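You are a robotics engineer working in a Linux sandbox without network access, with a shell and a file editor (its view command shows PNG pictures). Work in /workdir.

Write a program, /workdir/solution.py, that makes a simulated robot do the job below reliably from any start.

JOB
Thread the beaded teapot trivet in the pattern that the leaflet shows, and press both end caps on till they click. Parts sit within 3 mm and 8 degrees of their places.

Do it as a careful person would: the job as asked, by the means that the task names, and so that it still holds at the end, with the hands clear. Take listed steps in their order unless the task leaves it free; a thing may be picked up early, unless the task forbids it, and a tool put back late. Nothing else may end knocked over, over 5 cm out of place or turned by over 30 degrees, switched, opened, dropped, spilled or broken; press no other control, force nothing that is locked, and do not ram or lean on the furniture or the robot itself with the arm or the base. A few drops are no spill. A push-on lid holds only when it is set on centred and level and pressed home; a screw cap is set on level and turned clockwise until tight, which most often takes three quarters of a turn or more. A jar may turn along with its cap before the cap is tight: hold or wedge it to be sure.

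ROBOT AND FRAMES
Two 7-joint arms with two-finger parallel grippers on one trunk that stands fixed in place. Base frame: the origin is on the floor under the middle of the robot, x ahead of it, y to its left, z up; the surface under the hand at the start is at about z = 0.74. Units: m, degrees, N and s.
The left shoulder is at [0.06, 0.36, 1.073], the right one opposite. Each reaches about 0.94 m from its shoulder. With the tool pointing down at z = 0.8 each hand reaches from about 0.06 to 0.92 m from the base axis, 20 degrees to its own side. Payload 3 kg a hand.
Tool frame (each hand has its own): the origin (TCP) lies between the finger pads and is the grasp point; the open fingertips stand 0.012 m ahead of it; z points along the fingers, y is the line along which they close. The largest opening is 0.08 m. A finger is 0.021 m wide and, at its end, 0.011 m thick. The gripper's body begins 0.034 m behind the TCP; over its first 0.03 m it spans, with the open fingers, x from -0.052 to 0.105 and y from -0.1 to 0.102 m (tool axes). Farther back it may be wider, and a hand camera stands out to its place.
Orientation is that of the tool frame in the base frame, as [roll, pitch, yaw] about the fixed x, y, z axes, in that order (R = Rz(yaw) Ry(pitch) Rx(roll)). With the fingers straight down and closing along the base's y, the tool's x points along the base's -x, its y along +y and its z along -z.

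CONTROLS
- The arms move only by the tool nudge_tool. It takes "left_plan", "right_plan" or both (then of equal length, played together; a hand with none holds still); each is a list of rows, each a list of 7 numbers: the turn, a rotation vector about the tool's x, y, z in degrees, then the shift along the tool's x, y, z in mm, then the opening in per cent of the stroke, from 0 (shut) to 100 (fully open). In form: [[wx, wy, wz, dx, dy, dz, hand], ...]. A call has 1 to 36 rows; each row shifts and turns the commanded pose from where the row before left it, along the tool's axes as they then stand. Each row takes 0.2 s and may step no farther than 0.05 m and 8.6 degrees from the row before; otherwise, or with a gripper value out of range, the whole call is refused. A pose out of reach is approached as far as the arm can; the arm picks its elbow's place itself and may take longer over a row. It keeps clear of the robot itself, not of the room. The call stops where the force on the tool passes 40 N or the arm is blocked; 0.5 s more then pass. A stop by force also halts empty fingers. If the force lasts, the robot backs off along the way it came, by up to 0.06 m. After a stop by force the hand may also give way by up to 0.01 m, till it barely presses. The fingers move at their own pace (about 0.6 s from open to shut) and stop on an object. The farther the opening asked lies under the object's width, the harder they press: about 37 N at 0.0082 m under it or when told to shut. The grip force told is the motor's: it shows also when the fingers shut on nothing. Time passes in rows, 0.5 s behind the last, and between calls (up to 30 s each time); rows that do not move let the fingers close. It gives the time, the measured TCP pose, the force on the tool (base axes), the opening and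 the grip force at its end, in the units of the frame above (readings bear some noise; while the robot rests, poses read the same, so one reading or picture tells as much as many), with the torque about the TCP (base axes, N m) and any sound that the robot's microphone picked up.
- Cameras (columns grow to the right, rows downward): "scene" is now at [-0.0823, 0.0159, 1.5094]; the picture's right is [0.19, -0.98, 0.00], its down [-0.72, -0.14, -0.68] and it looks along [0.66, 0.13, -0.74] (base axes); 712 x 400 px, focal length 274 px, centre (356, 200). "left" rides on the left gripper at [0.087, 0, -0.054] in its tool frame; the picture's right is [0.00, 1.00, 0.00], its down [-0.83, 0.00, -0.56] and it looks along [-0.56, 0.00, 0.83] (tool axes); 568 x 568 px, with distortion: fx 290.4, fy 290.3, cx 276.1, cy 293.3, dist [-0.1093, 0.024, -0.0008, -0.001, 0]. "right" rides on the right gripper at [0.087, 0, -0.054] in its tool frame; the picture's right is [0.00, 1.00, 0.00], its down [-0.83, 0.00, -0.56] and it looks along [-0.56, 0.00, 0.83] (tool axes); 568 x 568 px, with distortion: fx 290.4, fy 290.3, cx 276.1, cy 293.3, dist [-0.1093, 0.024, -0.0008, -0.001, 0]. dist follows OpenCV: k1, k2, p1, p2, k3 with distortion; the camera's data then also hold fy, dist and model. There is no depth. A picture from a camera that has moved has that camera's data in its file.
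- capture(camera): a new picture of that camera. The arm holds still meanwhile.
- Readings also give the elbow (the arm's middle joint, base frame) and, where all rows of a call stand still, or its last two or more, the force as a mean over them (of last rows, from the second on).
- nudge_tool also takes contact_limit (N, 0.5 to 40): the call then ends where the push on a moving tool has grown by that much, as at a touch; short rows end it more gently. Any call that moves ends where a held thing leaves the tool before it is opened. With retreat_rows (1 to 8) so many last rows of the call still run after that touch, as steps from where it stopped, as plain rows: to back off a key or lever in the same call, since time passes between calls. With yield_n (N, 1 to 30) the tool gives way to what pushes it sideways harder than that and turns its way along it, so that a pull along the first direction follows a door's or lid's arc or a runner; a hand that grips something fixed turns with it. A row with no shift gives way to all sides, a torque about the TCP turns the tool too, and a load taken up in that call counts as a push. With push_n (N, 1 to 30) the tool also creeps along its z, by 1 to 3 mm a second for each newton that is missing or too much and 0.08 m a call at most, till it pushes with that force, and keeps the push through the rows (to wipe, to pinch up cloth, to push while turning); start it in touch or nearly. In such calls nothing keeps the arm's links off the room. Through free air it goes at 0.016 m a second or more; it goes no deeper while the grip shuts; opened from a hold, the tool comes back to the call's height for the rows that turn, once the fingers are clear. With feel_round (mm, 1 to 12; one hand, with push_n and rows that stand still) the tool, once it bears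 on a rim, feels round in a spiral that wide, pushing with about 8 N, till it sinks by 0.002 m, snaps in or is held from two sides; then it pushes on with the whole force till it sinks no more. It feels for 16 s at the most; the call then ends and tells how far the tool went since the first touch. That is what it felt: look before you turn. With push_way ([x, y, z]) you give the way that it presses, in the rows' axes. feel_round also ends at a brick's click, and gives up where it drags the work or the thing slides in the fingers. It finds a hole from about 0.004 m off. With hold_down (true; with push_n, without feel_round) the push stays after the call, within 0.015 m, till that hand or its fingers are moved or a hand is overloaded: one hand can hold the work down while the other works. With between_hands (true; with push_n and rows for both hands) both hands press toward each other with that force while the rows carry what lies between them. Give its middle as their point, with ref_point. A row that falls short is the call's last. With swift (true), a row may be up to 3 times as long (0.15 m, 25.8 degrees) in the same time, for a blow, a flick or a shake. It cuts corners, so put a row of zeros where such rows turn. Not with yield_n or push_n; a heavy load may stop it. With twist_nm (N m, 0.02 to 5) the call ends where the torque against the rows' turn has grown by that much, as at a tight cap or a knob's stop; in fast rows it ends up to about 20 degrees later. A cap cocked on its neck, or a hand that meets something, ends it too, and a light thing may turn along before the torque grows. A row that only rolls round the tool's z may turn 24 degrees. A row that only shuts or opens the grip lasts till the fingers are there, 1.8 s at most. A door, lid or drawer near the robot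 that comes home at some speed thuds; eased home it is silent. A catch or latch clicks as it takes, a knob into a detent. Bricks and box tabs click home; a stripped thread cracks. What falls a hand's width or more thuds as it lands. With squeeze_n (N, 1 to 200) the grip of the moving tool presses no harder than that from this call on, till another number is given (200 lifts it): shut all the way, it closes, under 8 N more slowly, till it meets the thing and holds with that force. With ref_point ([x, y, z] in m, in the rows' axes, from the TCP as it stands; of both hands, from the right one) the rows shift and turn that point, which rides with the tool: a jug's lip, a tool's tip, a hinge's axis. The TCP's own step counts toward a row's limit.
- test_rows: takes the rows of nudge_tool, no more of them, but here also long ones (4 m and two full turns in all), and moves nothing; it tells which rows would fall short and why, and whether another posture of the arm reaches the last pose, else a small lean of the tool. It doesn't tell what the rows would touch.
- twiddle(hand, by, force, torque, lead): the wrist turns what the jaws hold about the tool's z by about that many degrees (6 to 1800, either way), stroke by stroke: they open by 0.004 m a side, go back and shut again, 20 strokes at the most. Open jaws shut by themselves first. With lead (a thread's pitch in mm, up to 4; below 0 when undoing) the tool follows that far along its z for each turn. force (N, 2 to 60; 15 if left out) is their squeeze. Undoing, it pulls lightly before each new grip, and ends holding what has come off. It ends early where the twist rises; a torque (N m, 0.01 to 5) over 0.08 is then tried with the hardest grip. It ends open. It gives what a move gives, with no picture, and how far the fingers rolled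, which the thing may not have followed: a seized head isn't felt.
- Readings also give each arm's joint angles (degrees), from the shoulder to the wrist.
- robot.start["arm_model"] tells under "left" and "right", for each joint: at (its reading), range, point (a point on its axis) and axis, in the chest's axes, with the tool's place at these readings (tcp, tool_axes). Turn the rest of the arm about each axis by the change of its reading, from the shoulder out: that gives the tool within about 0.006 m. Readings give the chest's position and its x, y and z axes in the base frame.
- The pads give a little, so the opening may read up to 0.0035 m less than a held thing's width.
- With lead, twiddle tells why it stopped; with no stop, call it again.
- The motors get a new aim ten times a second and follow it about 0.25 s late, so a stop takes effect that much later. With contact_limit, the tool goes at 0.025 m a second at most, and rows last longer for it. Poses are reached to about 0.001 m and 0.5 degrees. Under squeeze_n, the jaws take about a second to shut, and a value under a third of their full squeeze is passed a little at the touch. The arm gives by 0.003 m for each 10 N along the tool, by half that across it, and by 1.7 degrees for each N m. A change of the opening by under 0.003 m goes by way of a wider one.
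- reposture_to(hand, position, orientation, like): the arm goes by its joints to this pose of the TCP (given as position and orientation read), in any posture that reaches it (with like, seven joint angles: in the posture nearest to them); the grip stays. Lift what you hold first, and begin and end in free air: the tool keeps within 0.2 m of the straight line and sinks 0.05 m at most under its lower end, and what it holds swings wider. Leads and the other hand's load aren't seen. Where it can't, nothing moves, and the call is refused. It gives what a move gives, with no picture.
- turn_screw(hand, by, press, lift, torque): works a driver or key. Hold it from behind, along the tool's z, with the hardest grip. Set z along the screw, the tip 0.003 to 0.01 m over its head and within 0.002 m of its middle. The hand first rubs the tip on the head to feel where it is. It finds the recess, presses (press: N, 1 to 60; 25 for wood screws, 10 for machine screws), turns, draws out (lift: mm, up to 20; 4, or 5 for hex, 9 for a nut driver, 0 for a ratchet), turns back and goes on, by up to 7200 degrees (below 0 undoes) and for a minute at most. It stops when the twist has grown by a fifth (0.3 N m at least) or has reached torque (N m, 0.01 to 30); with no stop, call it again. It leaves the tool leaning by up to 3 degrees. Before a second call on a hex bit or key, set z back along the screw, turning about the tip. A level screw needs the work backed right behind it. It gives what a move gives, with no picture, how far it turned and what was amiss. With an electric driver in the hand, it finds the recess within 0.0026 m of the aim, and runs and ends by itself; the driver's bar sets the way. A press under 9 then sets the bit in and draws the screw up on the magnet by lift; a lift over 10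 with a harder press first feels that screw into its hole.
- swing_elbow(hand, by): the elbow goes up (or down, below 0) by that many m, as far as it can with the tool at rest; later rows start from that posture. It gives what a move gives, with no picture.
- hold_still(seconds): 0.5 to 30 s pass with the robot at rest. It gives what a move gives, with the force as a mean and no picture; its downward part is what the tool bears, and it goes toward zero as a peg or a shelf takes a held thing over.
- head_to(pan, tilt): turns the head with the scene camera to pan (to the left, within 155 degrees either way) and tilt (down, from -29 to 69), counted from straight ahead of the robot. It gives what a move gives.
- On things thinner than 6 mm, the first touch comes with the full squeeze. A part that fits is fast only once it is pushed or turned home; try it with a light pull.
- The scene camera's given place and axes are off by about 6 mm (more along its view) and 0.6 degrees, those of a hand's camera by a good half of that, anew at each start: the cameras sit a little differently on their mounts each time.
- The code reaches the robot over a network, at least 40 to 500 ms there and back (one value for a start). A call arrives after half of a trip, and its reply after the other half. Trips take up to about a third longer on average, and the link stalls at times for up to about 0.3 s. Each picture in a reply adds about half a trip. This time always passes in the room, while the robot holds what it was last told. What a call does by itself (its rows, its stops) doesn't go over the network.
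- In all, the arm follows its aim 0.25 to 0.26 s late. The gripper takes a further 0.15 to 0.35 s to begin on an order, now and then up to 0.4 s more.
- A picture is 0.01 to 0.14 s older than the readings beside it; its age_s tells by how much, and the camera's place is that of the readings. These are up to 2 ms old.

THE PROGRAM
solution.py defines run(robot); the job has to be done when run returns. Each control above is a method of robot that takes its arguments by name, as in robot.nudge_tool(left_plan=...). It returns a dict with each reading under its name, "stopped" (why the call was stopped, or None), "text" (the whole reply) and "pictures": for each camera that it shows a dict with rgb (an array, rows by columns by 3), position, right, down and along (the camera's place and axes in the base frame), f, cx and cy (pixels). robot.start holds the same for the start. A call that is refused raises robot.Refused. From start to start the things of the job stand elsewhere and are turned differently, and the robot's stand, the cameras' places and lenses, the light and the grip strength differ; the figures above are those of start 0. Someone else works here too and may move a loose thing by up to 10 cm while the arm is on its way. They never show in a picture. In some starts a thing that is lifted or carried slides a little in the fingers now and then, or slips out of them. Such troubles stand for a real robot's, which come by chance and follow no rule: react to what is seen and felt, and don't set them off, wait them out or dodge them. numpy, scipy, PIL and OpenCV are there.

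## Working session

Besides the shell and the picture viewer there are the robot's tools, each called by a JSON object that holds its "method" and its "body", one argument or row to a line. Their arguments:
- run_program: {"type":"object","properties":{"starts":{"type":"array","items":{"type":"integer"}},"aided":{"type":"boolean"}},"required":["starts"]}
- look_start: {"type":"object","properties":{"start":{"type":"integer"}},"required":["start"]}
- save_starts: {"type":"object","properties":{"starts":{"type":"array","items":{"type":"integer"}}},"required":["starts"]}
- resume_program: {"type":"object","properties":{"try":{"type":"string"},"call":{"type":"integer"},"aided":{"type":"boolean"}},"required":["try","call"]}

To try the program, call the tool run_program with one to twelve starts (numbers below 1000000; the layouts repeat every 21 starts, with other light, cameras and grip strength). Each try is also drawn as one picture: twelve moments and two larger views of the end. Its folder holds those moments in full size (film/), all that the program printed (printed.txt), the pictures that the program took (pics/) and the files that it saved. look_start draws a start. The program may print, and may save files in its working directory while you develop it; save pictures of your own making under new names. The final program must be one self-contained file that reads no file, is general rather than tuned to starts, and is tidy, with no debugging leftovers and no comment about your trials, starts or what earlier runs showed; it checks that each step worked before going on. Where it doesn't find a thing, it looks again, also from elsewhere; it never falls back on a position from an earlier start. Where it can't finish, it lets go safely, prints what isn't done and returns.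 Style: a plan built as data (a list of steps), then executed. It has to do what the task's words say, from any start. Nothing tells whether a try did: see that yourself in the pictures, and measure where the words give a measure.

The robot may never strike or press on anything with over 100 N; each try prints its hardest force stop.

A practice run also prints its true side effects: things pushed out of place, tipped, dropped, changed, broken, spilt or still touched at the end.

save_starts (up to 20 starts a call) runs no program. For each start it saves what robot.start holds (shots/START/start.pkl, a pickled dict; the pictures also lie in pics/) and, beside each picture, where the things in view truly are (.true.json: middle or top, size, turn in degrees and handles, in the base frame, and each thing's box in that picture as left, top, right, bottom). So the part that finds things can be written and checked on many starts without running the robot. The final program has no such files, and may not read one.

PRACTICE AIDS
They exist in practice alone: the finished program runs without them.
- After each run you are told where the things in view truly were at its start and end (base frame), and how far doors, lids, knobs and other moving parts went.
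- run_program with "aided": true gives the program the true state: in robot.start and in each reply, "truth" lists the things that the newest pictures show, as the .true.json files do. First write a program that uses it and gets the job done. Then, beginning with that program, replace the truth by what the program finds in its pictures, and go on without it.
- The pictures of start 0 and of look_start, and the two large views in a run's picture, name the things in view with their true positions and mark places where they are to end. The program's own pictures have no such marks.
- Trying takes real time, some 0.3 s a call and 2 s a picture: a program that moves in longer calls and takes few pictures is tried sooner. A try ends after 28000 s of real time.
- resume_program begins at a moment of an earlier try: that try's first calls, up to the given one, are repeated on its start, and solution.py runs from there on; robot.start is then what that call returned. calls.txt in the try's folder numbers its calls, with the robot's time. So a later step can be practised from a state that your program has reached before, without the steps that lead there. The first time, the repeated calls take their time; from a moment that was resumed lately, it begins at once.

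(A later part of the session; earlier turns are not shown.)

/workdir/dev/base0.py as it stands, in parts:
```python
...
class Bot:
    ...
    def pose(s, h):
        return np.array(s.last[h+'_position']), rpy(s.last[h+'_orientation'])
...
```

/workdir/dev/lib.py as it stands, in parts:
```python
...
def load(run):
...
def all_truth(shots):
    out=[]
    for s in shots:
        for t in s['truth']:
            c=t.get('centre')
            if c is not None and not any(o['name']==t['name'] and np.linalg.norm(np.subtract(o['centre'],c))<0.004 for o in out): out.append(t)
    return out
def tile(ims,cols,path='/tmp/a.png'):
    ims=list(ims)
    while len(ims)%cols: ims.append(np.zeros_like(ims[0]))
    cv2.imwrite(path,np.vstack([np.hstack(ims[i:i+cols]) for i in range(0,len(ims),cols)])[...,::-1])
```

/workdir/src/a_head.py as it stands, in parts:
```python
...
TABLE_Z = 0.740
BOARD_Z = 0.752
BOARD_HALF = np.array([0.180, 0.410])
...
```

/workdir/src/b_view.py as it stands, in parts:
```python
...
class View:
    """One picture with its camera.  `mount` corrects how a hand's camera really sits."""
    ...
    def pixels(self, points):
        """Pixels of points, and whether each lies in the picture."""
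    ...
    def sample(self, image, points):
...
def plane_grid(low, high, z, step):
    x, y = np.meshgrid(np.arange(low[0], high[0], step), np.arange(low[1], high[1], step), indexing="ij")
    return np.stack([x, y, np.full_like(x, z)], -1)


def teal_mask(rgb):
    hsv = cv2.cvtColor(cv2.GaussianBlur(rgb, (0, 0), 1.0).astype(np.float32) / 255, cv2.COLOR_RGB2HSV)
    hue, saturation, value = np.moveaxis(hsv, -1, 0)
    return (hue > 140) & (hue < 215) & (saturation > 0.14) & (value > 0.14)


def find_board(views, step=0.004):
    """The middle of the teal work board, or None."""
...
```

View /tmp/a.png

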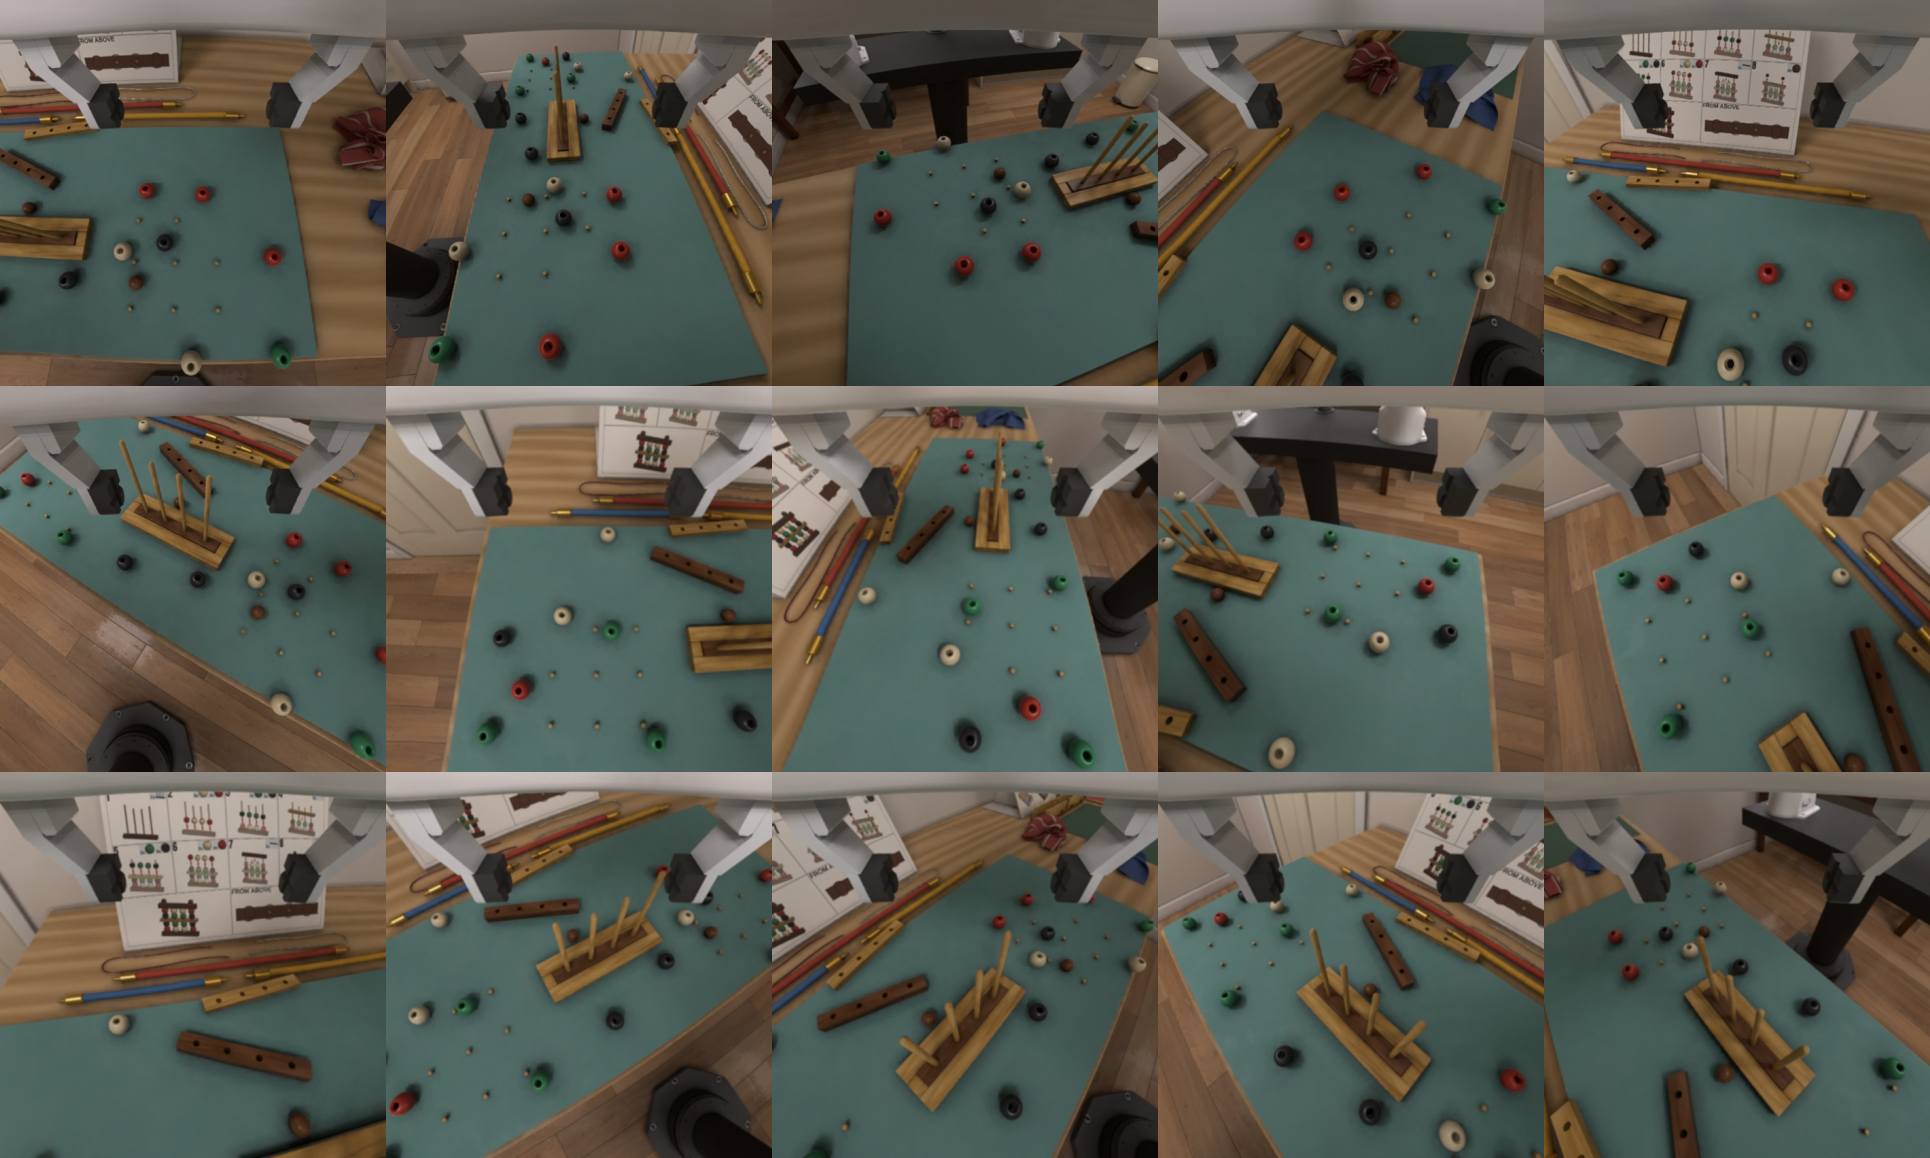

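```bash
cd /workdir; cat > /tmp/t.py <<'E'
exec(open('dev/lib.py').read())
import collections
st=collections.defaultdict(list)
rng=np.random.default_rng(0)
for run in sorted(glob.glob('runs/009_*')):
    d,sh=load(run); T=all_truth(sh)
    board=find_board([View(p) for p in d['start']['pictures'].values()])
    refs=[]
    for s in sh:
        v=View(s['pic']); img=v.rgb.astype(np.float32)+4
        g=plane_grid(board-BOARD_HALF,board+BOARD_HALF,BOARD_Z,0.005); uv,ins=v.pixels(g); ins&=uv[...,1]<360
        c,_=v.sample(img,g); t,_=v.sample(teal_mask(v.rgb).astype(np.float32),g); ref=np.median(c[ins&(t>0.9)],axis=0); refs.append(ref)
        f=np.log(img/ref)
        x=np.log(c[ins&(t>0.9)]/ref); st['board']+=list(x[rng.choice(len(x),50)])
        g2=plane_grid(board+[0.3,-0.3],board+[0.32,0.3],TABLE_Z,0.02); uv,ins=v.pixels(g2); ins&=uv[...,1]<360
        st['table']+=list(v.sample(f,g2)[0][ins])
        for t in T:
            if t['name'] not in ('thin pale bar','thick dark bar','wooden end cap') and 'bead' not in t['name']: continue
            P=np.array(t['centre']); uv,ins=v.pixels(P)
            if not ins or uv[1]>350 or np.linalg.norm(P-v.place)>0.35: continue
            pts=P+rng.uniform(-1,1,(40,3))*0.006
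            st[t['name']].append(np.median(v.sample(f,pts)[0],axis=0))
    refs=np.array(refs); print(run,np.round(refs[:6].mean(0)),np.round(refs[6:].mean(0)),np.round(refs[6:].std(0)))
for k,x in st.items():
    x=np.array(x); F=np.stack([x[:,0]-x[:,1],x[:,2]-x[:,1],x[:,1]],1)
    print('%-18s'%k,len(x),*[np.round(np.percentile(F[:,i],[3,50,97]),2) for i in range(3)])
E
python3 /tmp/t.py
```

```text
runs/009_start0 [ 82. 111. 105.] [ 97. 126. 120.] [4. 6. 6.]
runs/009_start1 [71. 92. 88.] [ 79. 102.  97.] [5. 7. 7.]
runs/009_start10 [ 95. 128. 126.] [ 99. 135. 136.] [5. 7. 8.]
runs/009_start12 [ 99. 125. 120.] [ 97. 131. 133.] [6. 8. 8.]
runs/009_start16 [71. 94. 92.] [ 93. 123. 120.] [ 7. 10. 10.]
runs/009_start19 [ 83. 106. 110.] [ 83. 107. 103.] [4. 5. 5.]
runs/009_start3 [ 79. 108. 104.] [ 81. 104.  99.] [6. 8. 7.]
runs/009_start6 [ 83. 108. 109.] [ 92. 126. 130.] [ 7. 10. 10.]
board              6000 [-0.02  0.    0.03] [-0.03 -0.    0.01] [-0.4   0.    0.16]
table              1793 [0.33 0.5  0.69] [-0.35 -0.23 -0.01] [-0.65 -0.16  0.39]
large red bead     165 [1.1  1.3  1.49] [-0.23 -0.17 -0.1 ] [-1.37 -1.06 -0.73]
large cream bead   166 [0.35 0.38 0.4 ] [-0.21 -0.17 -0.14] [-0.15  0.18  0.43]
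large black bead   163 [0.22 0.31 0.36] [0.   0.06 0.1 ] [-1.44 -1.21 -0.87]
large green bead   154 [-0.48 -0.4  -0.28] [-0.37 -0.33 -0.27] [-0.58 -0.27 -0.01]
thick dark bar     7 [0.67 0.72 0.78] [-0.49 -0.41 -0.32] [-1.21 -0.68 -0.58]
wooden end cap     7 [0.51 0.64 0.73] [-0.44 -0.33 -0.24] [-1.   -0.82 -0.67]
thin pale bar      7 [0.52 0.55 0.59] [-0.61 -0.57 -0.46] [-0.09  0.02  0.16]
```

```bash
cd /workdir; cat > src/a_head.py <<'E'
"""Threads the beaded teapot trivet as its leaflet shows and presses both end caps on.

Lengths are in m, angles in degrees, positions in the base frame.  A hand's pose is
[x, y, z, yaw, pitch, roll], with all angles zero for fingers that point straight down.
"""
from dataclasses import dataclass, field
from itertools import product

import cv2
import numpy as np
from scipy.optimize import least_squares
from scipy.spatial.transform import Rotation

# ---------------------------------------------------------------- the kit


@dataclass(frozen=True)
class Kind:
    """A sort of part.  `tint` is its colour against the board's: log red/green, blue/green and green."""
    name: str
    shape: str
    width: float
    height: float
    tint: tuple


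RED = Kind("red bead", "bead", 0.0245, 0.022, (1.30, -0.17, -1.05))
CREAM = Kind("cream bead", "bead", 0.0245, 0.022, (0.38, -0.17, 0.15))
BLACK = Kind("black bead", "bead", 0.0245, 0.022, (0.31, 0.06, -1.20))
GREEN = Kind("green bead", "bead", 0.0245, 0.022, (-0.40, -0.33, -0.30))
CAP = Kind("end cap", "cap", 0.0197, 0.018, (0.68, -0.37, -0.80))
PALE_BAR = Kind("thin pale bar", "bar", 0.020, 0.010, (0.55, -0.57, 0.00))
DARK_BAR = Kind("thick dark bar", "bar", 0.020, 0.016, (0.72, -0.41, -0.70))
ROUND_KINDS = (RED, CREAM, BLACK, GREEN, CAP)

TABLE_Z = 0.740
BOARD_Z = 0.752
BOARD_HALF = np.array([0.180, 0.410])
JIG_HALF = np.array([0.030, 0.091])
JIG_Z = 0.765
BASE_Z = 0.768
BAR_LENGTH = 0.152
HOLE_RADIUS = 0.0038
ROD_RADIUS = 0.003
ROD_OFFSETS = np.array([0.054, 0.018, -0.018, -0.054])
ROD_TIPS = np.array([0.8945, 0.880, 0.880, 0.8945])

# ---------------------------------------------------------------- geometry

UP = np.array([0.0, 0.0, 1.0])
DOWN = np.diag([-1.0, 1.0, -1.0])


def unit(v):
    v = np.asarray(v, float)
    return v / np.maximum(np.linalg.norm(v, axis=-1, keepdims=True), 1e-12)


def dot(a, b):
    return np.sum(a * b, axis=-1)


def wrap(angle):
    return (angle + 180.0) % 360.0 - 180.0


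def across(direction):
    """Two unit vectors square to a direction and to each other."""
    first = unit(np.cross(direction, [0.36, 0.93, 0.07]))
    return first, np.cross(direction, first)


def circle(direction, count):
    """Unit vectors evenly round a direction."""
    first, second = across(direction)
    angle = np.arange(count)[:, None] * 2 * np.pi / count
    return first[..., None, :] * np.cos(angle) + second[..., None, :] * np.sin(angle)


def nearest_rotation(matrix):
    u, _, vt = np.linalg.svd(matrix)
    return u @ vt


def plane_grid(low, high, z, step):
    x, y = np.meshgrid(np.arange(low[0], high[0], step), np.arange(low[1], high[1], step), indexing="ij")
    return np.stack([x, y, np.full_like(x, z)], -1)


def tool_axes(pose):
    return Rotation.from_euler("ZYX", np.asarray(pose)[..., 3:], degrees=True).as_matrix() @ DOWN


def pose_from(position, axes, yaw_near):
    yaw, pitch, roll = Rotation.from_matrix(axes @ DOWN).as_euler("ZYX", degrees=True)
    return np.array([*position, yaw_near + wrap(yaw - yaw_near), pitch, roll])


def shifted(pose, shift):
    return np.concatenate([pose[:3] + shift, pose[3:]])


def at_height(pose, z):
    return shifted(pose, UP * (z - pose[2]))


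def hand_boxes(gap, closed_gap=None):
    """The hand as boxes in its tool frame, [low corner, high corner].  The fingers sweep to `closed_gap`."""
    inner, face = (gap if closed_gap is None else closed_gap) / 2, gap / 2
    finger = np.array([[[-0.0095, inner, -0.008], [0.0095, face + 0.0150, 0.0115]],
                       [[-0.0105, inner, -0.016], [0.0105, face + 0.0210, -0.008]],
                       [[-0.0105, inner + 0.004, -0.036], [0.0105, face + 0.0265, -0.016]]])
    other = finger * [1, -1, 1]
    body = np.array([[[-0.021, -0.102, -0.070], [0.021, 0.102, -0.035]],
                     [[-0.031, -0.102, -0.110], [0.031, 0.102, -0.070]],
                     [[-0.052, -0.017, -0.087], [-0.020, 0.017, -0.046]],
                     [[0.078, -0.014, -0.081], [0.111, 0.014, -0.047]],
                     [[0.020, -0.008, -0.102], [0.085, 0.008, -0.060]]])
    return np.concatenate([finger, np.stack([other.min(1), other.max(1)], 1), body])


def crosses_box(start, ends, box):
    """Whether the lines from a point to other points pass through a box."""
    span = ends - start
    span = np.where(np.abs(span) < 1e-9, 1e-9, span)
    first, second = (box[0] - start) / span, (box[1] - start) / span
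    enter, leave = np.minimum(first, second).max(-1), np.maximum(first, second).min(-1)
    return (enter < leave) & (enter < 1) & (leave > 0)
E
cat > src/b_view.py <<'E'
# ---------------------------------------------------------------- cameras

CAMERA_PLACE = np.array([0.087, 0.0, -0.054])
CAMERA_AXES = nearest_rotation(np.column_stack([[0, 1, 0], [-0.8271, 0, -0.5621], [-0.5621, 0, 0.8271]]))
TINT_SPREAD = np.array([0.17, 0.11, 0.45])


class View:
    """One picture with its camera.  `mount` corrects how a hand's camera really sits."""

    def __init__(self, picture, mount=None, gap=0.08):
        self.rgb = picture["rgb"].astype(np.float32)
        self.focal = np.array([picture["f"], picture.get("fy", picture["f"])])
        self.centre = np.array([picture["cx"], picture["cy"]])
        self.dist = np.array(picture.get("dist", np.zeros(5)), float)
        self.given_axes = nearest_rotation(np.column_stack([picture[k] for k in ("right", "down", "along")]))
        self.given_place = np.array(picture["position"], float)
        self.tool_axes = self.given_axes @ CAMERA_AXES.T
        self.tool_place = self.given_place - self.tool_axes @ CAMERA_PLACE
        self.gap = gap
        self.blockers = []
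        self.tints = None
        self.set_mount(np.zeros(6) if mount is None else mount)

    def set_mount(self, mount):
        self.axes = self.given_axes @ Rotation.from_rotvec(mount[:3]).as_matrix()
        self.place = self.given_place + self.given_axes @ mount[3:]

    def pixels(self, points):
        """Pixels of points, and whether each lies in the picture."""
        local = (points - self.place) @ self.axes
        depth = np.maximum(local[..., 2], 1e-4)
        x, y = local[..., 0] / depth, local[..., 1] / depth
        r2 = np.minimum(x * x + y * y, 9.0)
        k1, k2, p1, p2, k3 = self.dist
        scale = 1 + r2 * (k1 + r2 * (k2 + r2 * k3))
        u = self.focal[0] * (x * scale + 2 * p1 * x * y + p2 * (r2 + 2 * x * x)) + self.centre[0]
        v = self.focal[1] * (y * scale + p1 * (r2 + 2 * y * y) + 2 * p2 * x * y) + self.centre[1]
        rows, columns = self.rgb.shape[:2]
        inside = (u > 1) & (u < columns - 2) & (v > 1) & (v < rows - 2)
        return np.stack([u, v], -1), inside

    def sample(self, image, points):
        """The image's values where the points appear."""
        uv, _ = self.pixels(points)
        flat = np.clip(uv, -9, 9999).reshape(-1, 2).astype(np.float32)
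        count = len(flat)
        flat = np.pad(flat, ((0, 512 - count % 512), (0, 0))).reshape(-1, 512, 2)
        values = cv2.remap(image, flat, None, cv2.INTER_LINEAR, borderMode=cv2.BORDER_REPLICATE)
        return values.reshape(-1, *image.shape[2:])[:count].reshape(uv.shape[:-1] + image.shape[2:])

    def to_tool(self, points):
        return (points - self.tool_place) @ self.tool_axes

    def from_tool(self, points):
        return points @ self.tool_axes.T + self.tool_place

    def sees(self, points):
        """Whether points lie in the picture, with neither the hand nor the trivet in front of them."""
        clear = self.pixels(points)[1]
        for box in hand_boxes(self.gap)[:7]:
            clear = clear & ~crosses_box(self.to_tool(self.place), self.to_tool(points), box)
        for box in self.blockers:
            clear = clear & ~crosses_box(self.place, points, box)
        return clear

    def on_plane(self, ray, z):
        return self.place + ray * (z - self.place[2]) / min(ray[2], -1e-3)

    def teal(self):
        hsv = cv2.cvtColor(cv2.GaussianBlur(self.rgb, (0, 0), 1.0) / 255, cv2.COLOR_RGB2HSV)
        hue, saturation, value = np.moveaxis(hsv, -1, 0)
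        return ((hue > 140) & (hue < 215) & (saturation > 0.14) & (value > 0.14)).astype(np.float32)

    def balance(self, board, reference=None):
        """Turns the colours into tints against the board's colour, which it returns."""
        grid = plane_grid(board - BOARD_HALF, board + BOARD_HALF, BOARD_Z, 0.006)
        grid = grid[self.pixels(grid)[1] & (self.sample(self.teal(), grid) > 0.9)]
        if len(grid) > 30 or reference is None:
            reference = np.median(self.sample(self.rgb, grid), axis=0) if len(grid) else self.rgb.mean((0, 1))
        red, green, blue = np.moveaxis(np.log((cv2.GaussianBlur(self.rgb, (0, 0), 0.7) + 4) / (reference + 4)), -1, 0)
        self.tints = np.dstack([red - green, blue - green, green]).astype(np.float32)
        return reference


def likeness(tints, kind):
    """How much tints look like a kind of part, from 0 to 1."""
    return np.exp(-0.5 * np.sum(((tints - kind.tint) / TINT_SPREAD) ** 2, axis=-1)).astype(np.float32)


def find_board(views, step=0.004):
    """The middle of the teal work board, or None."""
    grid = plane_grid((0.1, -0.9), (1.3, 0.9), BOARD_Z, step)
    teal = sum(view.sample(view.teal(), grid) * view.pixels(grid)[1] for view in views)
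    size = np.round(2 * BOARD_HALF / step).astype(int)
    cover = cv2.blur(np.minimum(teal, 1) + 0.2 * teal, (size[1], size[0]), borderType=cv2.BORDER_CONSTANT)
    best = np.unravel_index(cover.argmax(), cover.shape)
    return grid[best][:2] - (1 - size % 2) * step / 2 if cover[best] > 0.5 else None
E
cat > src/c_round.py <<'E'
# ---------------------------------------------------------------- seeing beads and caps


@dataclass
class Sighting:
    """A round part's outline in one picture: the way to its middle, and how far its size says it is."""
    kind: Kind
    view: View
    local_ray: np.ndarray
    distance: float
    support: float

    @property
    def ray(self):
        return self.view.axes @ self.local_ray

    @property
    def point(self):
        return self.view.place + self.ray * self.distance


def fit_outline(view, kind, centre, slack=0.25):
    """Fits a circle to the edges round where a bead or cap is thought to be."""
    spokes, pixel = 60, 1 / view.focal[0]
    ray = unit(centre - view.place)
    size = np.tan(np.arcsin(min(kind.width / 2 / np.linalg.norm(centre - view.place), 0.9)))
    angle = np.arange(spokes) * 2 * np.pi / spokes
    design = np.column_stack([np.cos(angle), np.sin(angle), np.ones(spokes)])
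    index = np.arange(spokes)
    for band in (max(slack * size, 3 * pixel), max(0.1 * size, 2.5 * pixel)):
        radii = size + np.arange(-band, band + pixel / 8, pixel / 4)
        outward = circle(ray, spokes)
        colours = view.sample(view.rgb, view.place + ray + outward[:, None] * radii[:, None])
        colours = cv2.GaussianBlur(colours, (0, 0), sigmaX=2.0, sigmaY=0.6, borderType=cv2.BORDER_REPLICATE)
        slope = np.gradient(colours, axis=1) * 4
        grey = slope.mean(-1, keepdims=True)
        edge = np.sqrt(grey[..., 0] ** 2 + 4 * np.sum((slope - grey) ** 2, axis=-1))
        steps = np.arange(-band, band, pixel / 2)
        trials = np.array(list(product(steps, steps, size + steps[len(steps) // 4:-len(steps) // 4 + 1])))
        trials = trials[np.hypot(trials[:, 0], trials[:, 1]) + np.abs(trials[:, 2] - size) <= band]
        columns = np.round((trials @ design.T - radii[0]) / (pixel / 4)).astype(int).clip(0, len(radii) - 1)
        fit = trials[np.sqrt(edge)[index, columns].mean(1).argmax()]
        near = np.exp(-((radii - (design @ fit)[:, None]) / (2 * pixel)) ** 2)
        peak = (edge * near).argmax(1)
        for _ in range(4):
            peak = peak.clip(1, len(radii) - 2)
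            peak += np.sign(edge[index, peak + 1] - edge[index, peak - 1]).astype(int) * (
                np.maximum(edge[index, peak + 1], edge[index, peak - 1]) > edge[index, peak])
        peak = peak.clip(1, len(radii) - 2)
        before, top, after = (edge[index, peak + k] for k in (-1, 0, 1))
        found = radii[peak] + np.clip(0.5 * (after - before) / (2 * top - before - after + 1e-6), -1, 1) * pixel / 4
        tolerance = max(0.4 * pixel, 0.02 * size)
        for _ in range(6):
            weight = np.minimum(top / 4, 1) / (1 + ((found - design @ fit) / tolerance) ** 2)
            fit = np.linalg.lstsq(design * weight[:, None], found * weight, rcond=None)[0]
        first, second = across(ray)
        ray, size = unit(ray + fit[0] * first + fit[1] * second), max(fit[2], pixel)
    support = np.mean((np.abs(found - design @ fit) < 2 * tolerance) & (top > 1.5))
    return Sighting(kind, view, ray @ view.axes, kind.width / 2 / np.sin(np.arctan(size)), support)


def blob_scores(view, kind, centres):
    """How far the picture has a kind's colour inside, and not round, the outline of parts at these places."""
    outward = circle(unit(centres - view.place), 12) * kind.width / 2
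    inner, middle, outer = (likeness(view.sample(view.tints, centres[..., None, :] + outward * scale), kind)
                            for scale in (0.45, 0.75, 1.3))
    return (inner.mean(-1) + 2 * middle.mean(-1)) / 3, outer.mean(-1)


def resting_height(kind, board, places):
    """The height of the middle of a round part that lies at these places."""
    on_board = np.all(np.abs(places[..., :2] - board) < BOARD_HALF + 0.003, axis=-1)
    return np.where(on_board, BOARD_Z + kind.height / 2, TABLE_Z + kind.width / 2)


def find_round_parts(view, board, margin=(0.02, 0.09), reach=0.40):
    """All beads and caps that one picture shows on and round the board."""
    low, high = board - BOARD_HALF - margin[0], board + BOARD_HALF + margin[1]
    grid = plane_grid(low, high, BOARD_Z, 0.003).reshape(-1, 3)
    grid = grid[np.linalg.norm(grid - view.place, axis=1) < reach]
    grid[:, 2] = resting_height(RED, board, grid)
    grid = grid[view.pixels(grid)[1]]
    found = []
    for kind in ROUND_KINDS:
        places = grid[view.sample(cv2.GaussianBlur(likeness(view.tints, kind), (0, 0), 4), grid) > 0.15]
        places = places[view.sees(places)]
        inside, outside = blob_scores(view, kind, places)
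        score = inside - outside
        while len(places) and score.max() > 0.2:
            place = places[score.argmax()]
            keep = np.linalg.norm(places - place, axis=1) > 0.016
            places, score = places[keep], score[keep]
            found.append(fit_outline(view, kind, place, 0.35))
    return found
E
cat > /tmp/t.py <<'E'
exec(open('dev/lib.py').read())
rows=[]
for run in sorted(glob.glob('runs/009_*')):
    d,sh=load(run); T=[t for t in all_truth(sh) if 'bead' in t['name'] or 'cap' in t['name']]
    board=find_board([View(p) for p in d['start']['pictures'].values()])
    t0=time.time(); n=0
    for i,s in enumerate(sh):
        v=View(s['pic']); v.balance(board)
        for g in find_round_parts(v,board):
            P=v.on_plane(g.ray,0.762); P=v.on_plane(g.ray,float(resting_height(g.kind,board,P)))
            a,b=blob_scores(v,g.kind,g.point)
            ds=[np.linalg.norm(np.cross(t['centre']-v.place,g.ray)) if g.kind.name in t['name'] else 9 for t in T]
            ok=min(ds)<0.009
            rows.append((run[9:],i,g.kind.name,ok,g.support,g.distance/np.linalg.norm(P-v.place),a,b,P[0]-board[0],P[1]-board[1],np.linalg.norm(P-v.place),v.sees(g.point+circle(g.ray,12)*0.013).mean()))
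    print(run,round(time.time()-t0,1))
pickle.dump(rows,open('/tmp/rows.pkl','wb'))
for k in ROUND_KINDS:
    for ok in (True,False):
        X=np.array([r[4:] for r in rows if r[2]==k.name and r[3]==ok and r[-1]>0.9]).reshape(-1,8)
        if len(X): print(k.name,ok,len(X),*[np.round(np.percentile(X[:,i],[2,10,50,90,98]),2) for i in range(4)])
E
python3 /tmp/t.py
```

```text
runs/009_start0 11.6
runs/009_start1 10.5
runs/009_start10 9.2
runs/009_start12 9.5
runs/009_start16 8.7
runs/009_start19 10.4
runs/009_start3 10.9
runs/009_start6 11.4
red bead True 225 [0.71 0.93 1.   1.   1.  ] [0.92 0.98 1.01 1.04 1.07] [0.32 0.43 0.66 0.75 0.8 ] [0.   0.   0.   0.   0.08]
red bead False 53 [0.43 0.49 0.58 0.75 1.  ] [0.8  0.84 1.01 1.41 1.57] [0.18 0.22 0.31 0.42 0.63] [0.   0.04 0.08 0.18 0.2 ]
cream bead True 224 [0.59 0.82 1.   1.   1.  ] [0.94 0.96 0.99 1.03 1.23] [0.54 0.65 0.82 0.91 0.92] [0.01 0.02 0.02 0.24 0.33]
cream bead False 1301 [0.33 0.42 0.53 0.63 0.7 ] [0.83 0.88 1.07 1.31 1.49] [0.23 0.32 0.5  0.72 0.83] [0.11 0.19 0.34 0.52 0.62]
black bead True 220 [0.67 0.92 1.   1.   1.  ] [0.97 0.99 1.02 1.05 1.06] [0.46 0.57 0.71 0.82 0.85] [0.01 0.02 0.03 0.05 0.12]
black bead False 167 [0.32 0.38 0.5  0.6  0.67] [0.79 0.85 1.02 1.26 1.43] [0.28 0.35 0.5  0.61 0.67] [0.06 0.13 0.23 0.31 0.39]
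green bead True 218 [0.67 0.81 0.97 1.   1.  ] [0.96 0.98 1.02 1.06 1.13] [0.37 0.58 0.71 0.8  0.84] [0.   0.   0.   0.   0.15]
green bead False 6 [0.54 0.57 0.68 0.73 0.75] [0.89 0.92 1.   1.12 1.16] [0.3  0.31 0.36 0.47 0.49] [0.1  0.1  0.12 0.13 0.14]
end cap True 11 [0.58 0.85 1.   1.   1.  ] [0.93 0.95 0.99 0.99 1.  ] [0.3  0.39 0.65 0.84 0.84] [0.   0.   0.01 0.03 0.03]
end cap False 1545 [0.37 0.43 0.57 0.73 1.  ] [0.77 0.81 0.95 1.22 1.4 ] [0.26 0.33 0.6  0.87 0.92] [0.   0.1  0.21 0.39 0.5 ]
```

```bash
cd /workdir; cat > /tmp/t2.py <<'E'
exec(open('dev/lib.py').read())
rows=pickle.load(open('/tmp/rows.pkl','rb'))
ims=[];cache={}
sel=[r for r in rows if r[-1]>0.9 and ((not r[3] and r[4]>0.7 and 0.88<r[5]<1.12 and not(r[2]=='end cap' and r[4]>0.9 and abs(r[8])<0.18)) or (r[3] and r[4]<0.75))]
print(len(sel))
for r in sel[:96]:
    run='009_'+r[0]
    if run not in cache:
        d,sh=load(run); cache[run]=(sh,find_board([View(p) for p in d['start']['pictures'].values()]))
    sh,board=cache[run]; v=View(sh[r[1]]['pic']); P=np.array([r[8]+board[0],r[9]+board[1],0]); P[2]=resting_height(RED,board,P)
    uv=v.pixels(P)[0]; im=cv2.getRectSubPix(sh[r[1]]['pic']['rgb'],(64,64),tuple(map(float,uv))); im=cv2.resize(im,(150,150),interpolation=cv2.INTER_CUBIC)
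    im=np.clip(im*1.3,0,255).astype(np.uint8)
    cv2.putText(im,f"{'T' if r[3] else 'F'} {r[2][:5]} {r[4]:.2f} {r[5]:.2f}",(1,12),0,0.42,(255,255,0),1); cv2.putText(im,f"{r[0][5:]}/{r[1]} {r[6]:.2f} {r[7]:.2f}",(1,145),0,0.42,(255,255,0),1); ims.append(im)
tile(ims,12)
E
python3 /tmp/t2.py
```

```text
100
```

View /tmp/a.png

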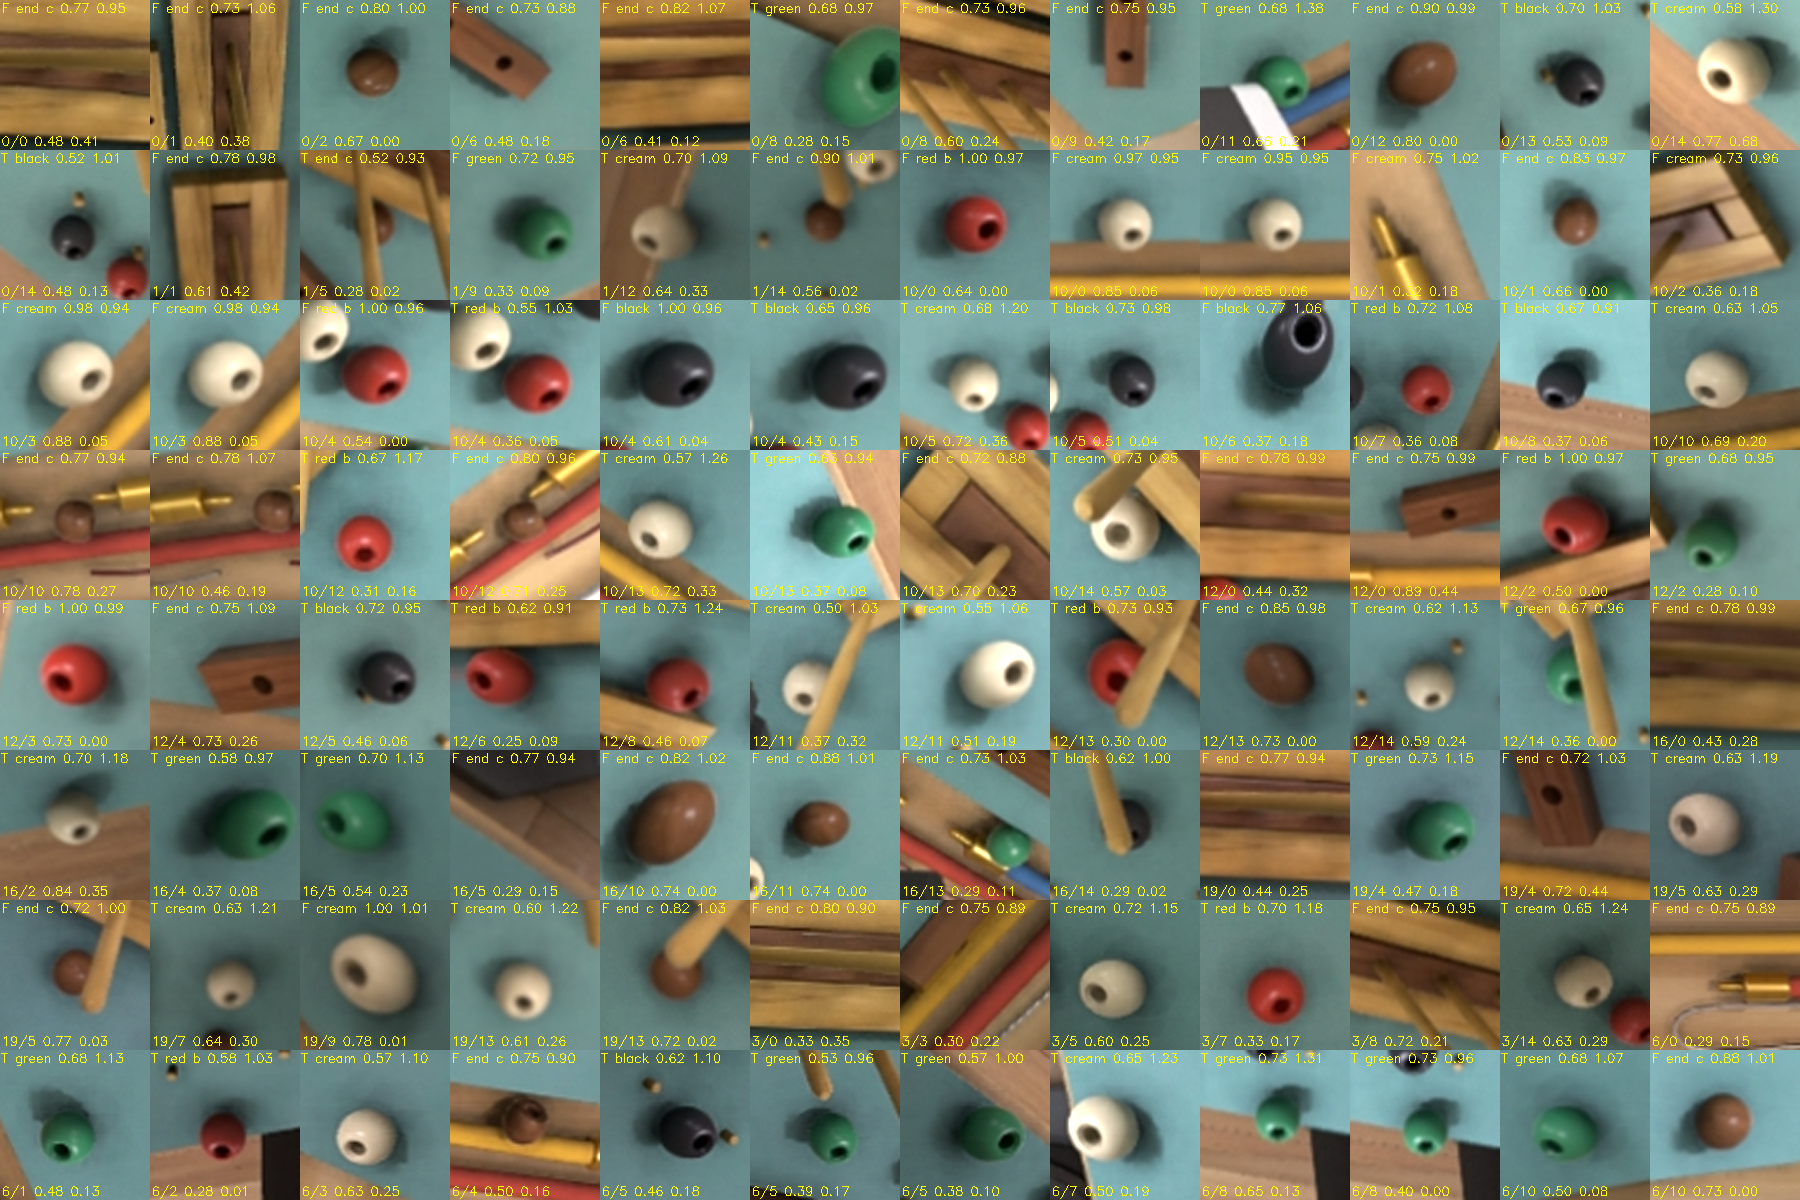

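```bash
cd /workdir; cat > /tmp/t2.py <<'E'
exec(open('dev/lib.py').read())
ims=[]
def closeup(v,P,half=0.017,n=300):
    ray=unit(P-v.place); e1=unit(np.cross(ray,UP)); e2=np.cross(e1,ray)
    a,b=np.meshgrid(np.linspace(-half,half,n),np.linspace(half,-half,n))
    im=v.sample(v.rgb,P+a[...,None]*e1+b[...,None]*e2); im=np.clip(im*1.4,0,255).astype(np.uint8)
    cv2.putText(im,'el %.0f d %.0f'%(np.degrees(np.arcsin(-ray[2])),1000*np.linalg.norm(P-v.place)),(2,14),0,0.5,(255,255,0),1)
    return im
M=np.r_[np.radians([0.26,-0.03,0.13]),np.array([-4.22,-1.39,0.96])/1000]
for run,cands in (('007_start0',None),('008_start6',[[0.884,0.085,0.75]]),('008_start10',[[0.857,0.131,0.75]])):
    for e in pickle.load(open(f'runs/{run}/log.pkl','rb')):
        v=View(e['pic'],M if '007' in run else None)
        cs=cands or [t['centre'] for t in e['truth'] or [] if 'cap' in t['name']]
        for c in cs:
            c=np.array(c)
            if v.pixels(c)[1] and np.linalg.norm(c-v.place)<0.19: ims.append(closeup(v,c,0.017 if '007' in run else 0.021))
print(len(ims)); tile(ims[:24],6)
E
python3 /tmp/t2.py
```

```text
7
```

View /tmp/a.png

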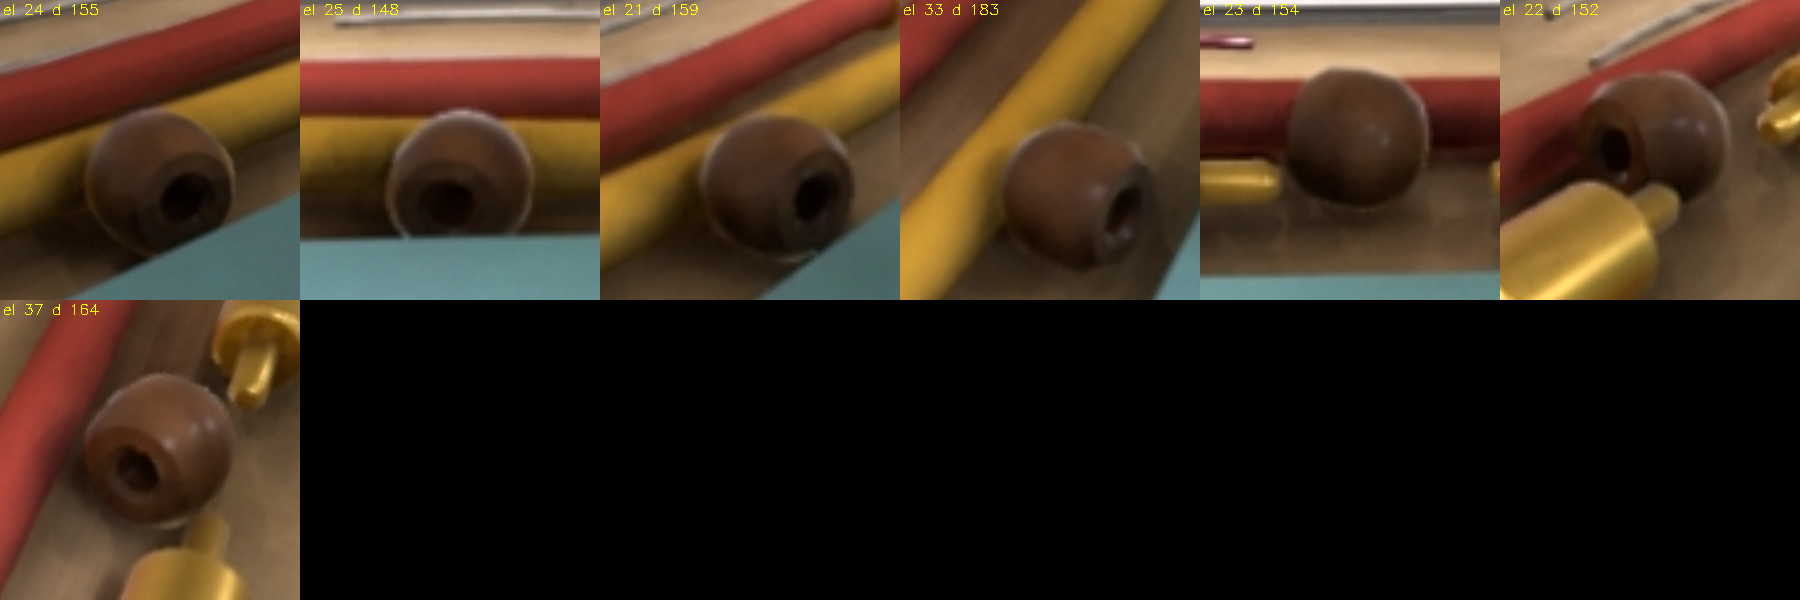

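```bash
cd /workdir; python3 - <<'E'
s=open('src/c_round.py').read()
a=s.index('def blob_scores'); b=s.index('def resting_height')
s=s[:a]+'''def blob_score(view, kind, centres):
    """How far parts at these places would have their colour just inside their outline and another outside."""
    outward = circle(unit(centres - view.place), 16) * kind.width / 2
    core, inner, outer = (view.sample(view.tints, centres[..., None, :] + outward * k) for k in (0.4, 0.78, 1.22))
    change = 1 - np.exp(-0.5 * np.sum(((inner - outer) / (0.14, 0.12, 0.28)) ** 2, axis=-1))
    rim = np.sqrt(likeness(inner, kind)) * change
    return rim.mean(-1) * np.sqrt(np.sqrt(likeness(core, kind)).mean(-1))


'''+s[b:]
a=s.index('        inside, outside = blob_scores')
s=s[:a]+'''        score = blob_score(view, kind, places)
        while len(places) and score.max() > 0.3:
            place = places[score.argmax()]
            keep = np.linalg.norm(places - place, axis=1) > 0.016
            places, score = places[keep], score[keep]
            found.append(fit_outline(view, kind, place, 0.3))
    return found
'''
s=s.replace("tolerance = max(0.4 * pixel, 0.02 * size)","tolerance = max(0.4 * pixel, (0.03 if kind is CAP else 0.02) * size)")
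s=s.replace("grid = plane_grid(low, high, BOARD_Z, 0.003)","grid = plane_grid(low, high, BOARD_Z, 0.0025)").replace("> 0.15]","> 0.2]")
open('src/c_round.py','w').write(s)
s=open('/tmp/t.py').read()
s=s.replace("a,b=blob_scores(v,g.kind,g.point)","a=b=blob_score(v,g.kind,g.point)").replace("min(ds)<0.009","min(ds)<0.012")
open('/tmp/t.py','w').write(s)
E
python3 /tmp/t.py
```

```text
runs/009_start0 8.4
runs/009_start1 7.1
runs/009_start10 7.9
runs/009_start12 7.7
runs/009_start16 7.5
runs/009_start19 7.6
runs/009_start3 7.2
runs/009_start6 8.2
red bead True 213 [0.88 0.97 1.   1.   1.  ] [0.93 0.98 1.01 1.03 1.04] [0.39 0.5  0.63 0.74 0.78] [0.39 0.5  0.63 0.74 0.78]
cream bead True 212 [0.77 0.93 1.   1.   1.  ] [0.94 0.96 0.99 1.01 1.11] [0.52 0.64 0.82 0.91 0.91] [0.52 0.64 0.82 0.91 0.91]
cream bead False 119 [0.36 0.42 0.55 0.62 0.67] [0.86 0.9  1.1  1.25 1.32] [0.24 0.27 0.31 0.37 0.41] [0.24 0.27 0.31 0.37 0.41]
black bead True 210 [0.83 0.93 1.   1.   1.  ] [0.98 0.99 1.02 1.04 1.06] [0.55 0.61 0.71 0.81 0.86] [0.55 0.61 0.71 0.81 0.86]
black bead False 89 [0.39 0.42 0.52 0.6  0.65] [0.86 0.91 1.02 1.21 1.26] [0.25 0.29 0.35 0.43 0.47] [0.25 0.29 0.35 0.43 0.47]
green bead True 202 [0.78 0.85 0.97 1.   1.  ] [0.97 0.99 1.02 1.05 1.08] [0.55 0.63 0.72 0.8  0.84] [0.55 0.63 0.72 0.8  0.84]
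end cap True 10 [0.86 0.97 1.   1.   1.  ] [0.95 0.95 0.98 1.   1.01] [0.4  0.47 0.72 0.84 0.85] [0.4  0.47 0.72 0.84 0.85]
end cap False 967 [0.38 0.45 0.57 0.87 1.  ] [0.77 0.83 0.92 1.06 1.21] [0.26 0.33 0.51 0.71 0.83] [0.26 0.33 0.51 0.71 0.83]
```

```bash
cd /workdir; python3 - <<'E'
s=open('src/c_round.py').read()
s=s.replace('''            found.append(fit_outline(view, kind, place, 0.3))
    return found
''','''            sighting = fit_outline(view, kind, place, 0.3)
            if sighting.is_clear() and abs(sighting.distance / np.linalg.norm(place - view.place) - 1) < 0.12:
                found.append(sighting)
    return found


def calibrate(sightings, board):
    """How a hand's camera sits on its mount, from beads on the board seen from several sides."""
    places, pairs = [], []
    for sighting in sightings:
        place = sighting.view.on_plane(sighting.ray, BOARD_Z + sighting.kind.height / 2)
        if sighting.kind is CAP or np.any(np.abs(place[:2] - board) > BOARD_HALF - 0.01):
            continue
        same = [i for i, (kind, p) in enumerate(places) if kind is sighting.kind and np.linalg.norm(p - place) < 0.022]
        if not same:
            places.append((sighting.kind, place))
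        pairs.append((same[0] if same else len(places) - 1, sighting))
    if len(pairs) - len(places) < 8:
        return None
    index = np.array([i for i, _ in pairs])
    axes = np.array([s.view.given_axes for _, s in pairs])
    origins = np.array([s.view.given_place for _, s in pairs])
    rays = np.array([s.local_ray for _, s in pairs])
    guess = np.array([place for _, place in places])

    def misses(values):
        mount, points = values[:6], guess + values[6:].reshape(-1, 3)
        local = np.einsum("nij,ni->nj", axes, points[index] - origins) - mount[3:]
        angles = np.cross(unit(local @ Rotation.from_rotvec(mount[:3]).as_matrix()), rays)
        return np.concatenate([angles.ravel() / 0.0008, values[8::3] / 0.0003, mount / 0.02])

    rough = least_squares(misses, np.zeros(6 + guess.size), loss="soft_l1", x_scale=1e-3).x
    return least_squares(misses, rough, loss="cauchy", x_scale=1e-3).x[:6]
''')
s=s.replace('''        return self.view.place + self.ray * self.distance
''','''        return self.view.place + self.ray * self.distance

    def is_clear(self):
        rim = self.point + circle(self.ray, 12) * self.kind.width / 2
        return self.support > 0.74 and self.view.sees(rim).mean() > 0.8 and blob_score(
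            self.view, self.kind, self.point) > 0.3
''')
open('src/c_round.py','w').write(s)
E
cat > /tmp/t.py <<'E'
exec(open('dev/lib.py').read())
out={}
for run in sorted(glob.glob('runs/009_*')):
    d,sh=load(run); T=[t for t in all_truth(sh) if 'bead' in t['name'] or 'cap' in t['name']]
    board=find_board([View(p) for p in d['start']['pictures'].values()])
    for h in ('left','right'):
        vs=[View(s['pic']) for s in sh if s['cam']==h]
        for v in vs: v.balance(board)
        S=[g for v in vs for g in find_round_parts(v,board)]
        t0=time.time(); m=calibrate(S,board); out[run,h]=m
        for v in vs: v.set_mount(m)
        E=[];rat={}
        for g in S:
            if g.kind is CAP: continue
            c=[t for t in T if g.kind.name in t['name']]; P=g.view.on_plane(g.ray,0.763); t=min(c,key=lambda t:np.linalg.norm(P-t['centre']))
            P=g.view.on_plane(g.ray,t['centre'][2]); E.append((P-t['centre'])[:2]*1000); rat.setdefault(g.kind.name[:3],[]).append(np.linalg.norm(P-g.view.place)/g.distance*24.5)
        E=np.array(E); print(run[9:],h,len(S),np.round(np.degrees(m[:3]),2),np.round(m[3:]*1000,1),'mean',E.mean(0).round(2),'sd',E.std(0).round(2),'max',np.abs(E).max().round(1),{k:round(float(np.median(x)),1) for k,x in rat.items()},round(time.time()-t0,1))
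pickle.dump(out,open('dev/mounts.pkl','wb'))
E
python3 /tmp/t.py
```

```text
start0 left 63 [ 0.25 -0.03  0.06] [-4.1 -1.3  1.1] mean [0.52 0.55] sd [0.23 0.29] max 1.5 {'red': 24.2, 'cre': 24.9, 'bla': 24.1, 'gre': 24.1} 0.3
start0 right 52 [-0.01  0.14 -0.08] [-1.5  3.5  1.3] mean [0.69 0.03] sd [0.27 0.33] max 1.2 {'red': 24.4, 'cre': 24.8, 'bla': 24.3, 'gre': 23.8} 0.2
start1 left 65 [-0.06  0.14 -0.07] [2.1 2.3 5.1] mean [-0.46  1.09] sd [0.25 0.28] max 1.9 {'red': 24.2, 'cre': 24.6, 'bla': 23.9, 'gre': 24.1} 0.3
start1 right 54 [-0.19  0.12  0.12] [-2.  -1.8 -2. ] mean [0.19 1.18] sd [0.29 0.23] max 2.0 {'red': 24.2, 'cre': 25.0, 'bla': 24.1, 'gre': 24.3} 0.1
start10 left 78 [-0.02 -0.28  0.18] [ 2.3 -1.7 -2.3] mean [0.77 0.29] sd [0.29 0.22] max 1.6 {'red': 24.3, 'cre': 24.8, 'bla': 24.1, 'gre': 24.4} 0.3
start10 right 47 [ 0.03 -0.19 -0.09] [-2.  -4.9  8.4] mean [ 0.4  -0.06] sd [0.53 0.35] max 1.4 {'red': 24.4, 'cre': 25.0, 'bla': 24.2, 'gre': 24.1} 0.2
start12 left 69 [ 0.23  0.08 -0.19] [-1.   1.4  3.8] mean [-0.37  0.28] sd [0.35 0.35] max 1.0 {'red': 24.3, 'cre': 24.9, 'bla': 24.0, 'gre': 24.2} 0.2
start12 right 48 [-0.24  0.2  -0.02] [ 4.2 -1.4  7.3] mean [-0.22  1.05] sd [0.24 0.33] max 2.2 {'red': 24.4, 'cre': 24.9, 'bla': 24.0, 'gre': 24.2} 0.2
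start16 left 67 [-0.02 -0.22  0.26] [ 2.6  4.6 -4.2] mean [ 0.6  -0.23] sd [0.25 0.25] max 1.3 {'red': 24.3, 'cre': 24.7, 'bla': 24.1, 'gre': 24.3} 0.3
start16 right 48 [-0.33 -0.11  0.14] [ 2.4 -0.9  8.5] mean [ 0.16 -0.47] sd [0.25 0.27] max 1.0 {'red': 24.3, 'cre': 24.9, 'bla': 23.9, 'gre': 24.1} 0.3
start19 left 80 [-0.25 -0.04  0.34] [-1.8 -3.7 -9.2] mean [-1.38  0.08] sd [0.31 0.34] max 2.2 {'red': 24.2, 'cre': 24.8, 'bla': 23.8, 'gre': 23.9} 0.4
start19 right 56 [-0.16 -0.02 -0.01] [ 0.8  0.6 -1.2] mean [-1.52  0.58] sd [0.51 0.38] max 3.3 {'red': 24.3, 'cre': 24.9, 'bla': 24.1, 'gre': 24.2} 0.3
start3 left 61 [ 0.01 -0.2  -0.2 ] [ 0.5  0.  -4.2] mean [0.53 0.19] sd [0.31 0.18] max 1.3 {'red': 24.2, 'cre': 24.9, 'bla': 24.1, 'gre': 24.0} 0.2
start3 right 49 [-0.01  0.13  0.23] [-1.8  0.2  0.6] mean [ 0.05 -0.3 ] sd [0.22 0.19] max 0.8 {'red': 24.3, 'cre': 24.8, 'bla': 24.3, 'gre': 24.2} 0.2
start6 left 81 [0.21 0.06 0.04] [ 2.5  4.4 -4.6] mean [-0.61  0.44] sd [0.31 0.24] max 1.7 {'red': 24.2, 'cre': 24.9, 'bla': 24.1, 'gre': 24.3} 0.3
start6 right 33 [-0.15 -0.16 -0.07] [-2.5 -4.4  4.8] mean [-0.09  0.38] sd [0.55 0.26] max 2.7 {'red': 24.3, 'cre': 24.8, 'gre': 24.4, 'bla': 24.3} 0.2
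```

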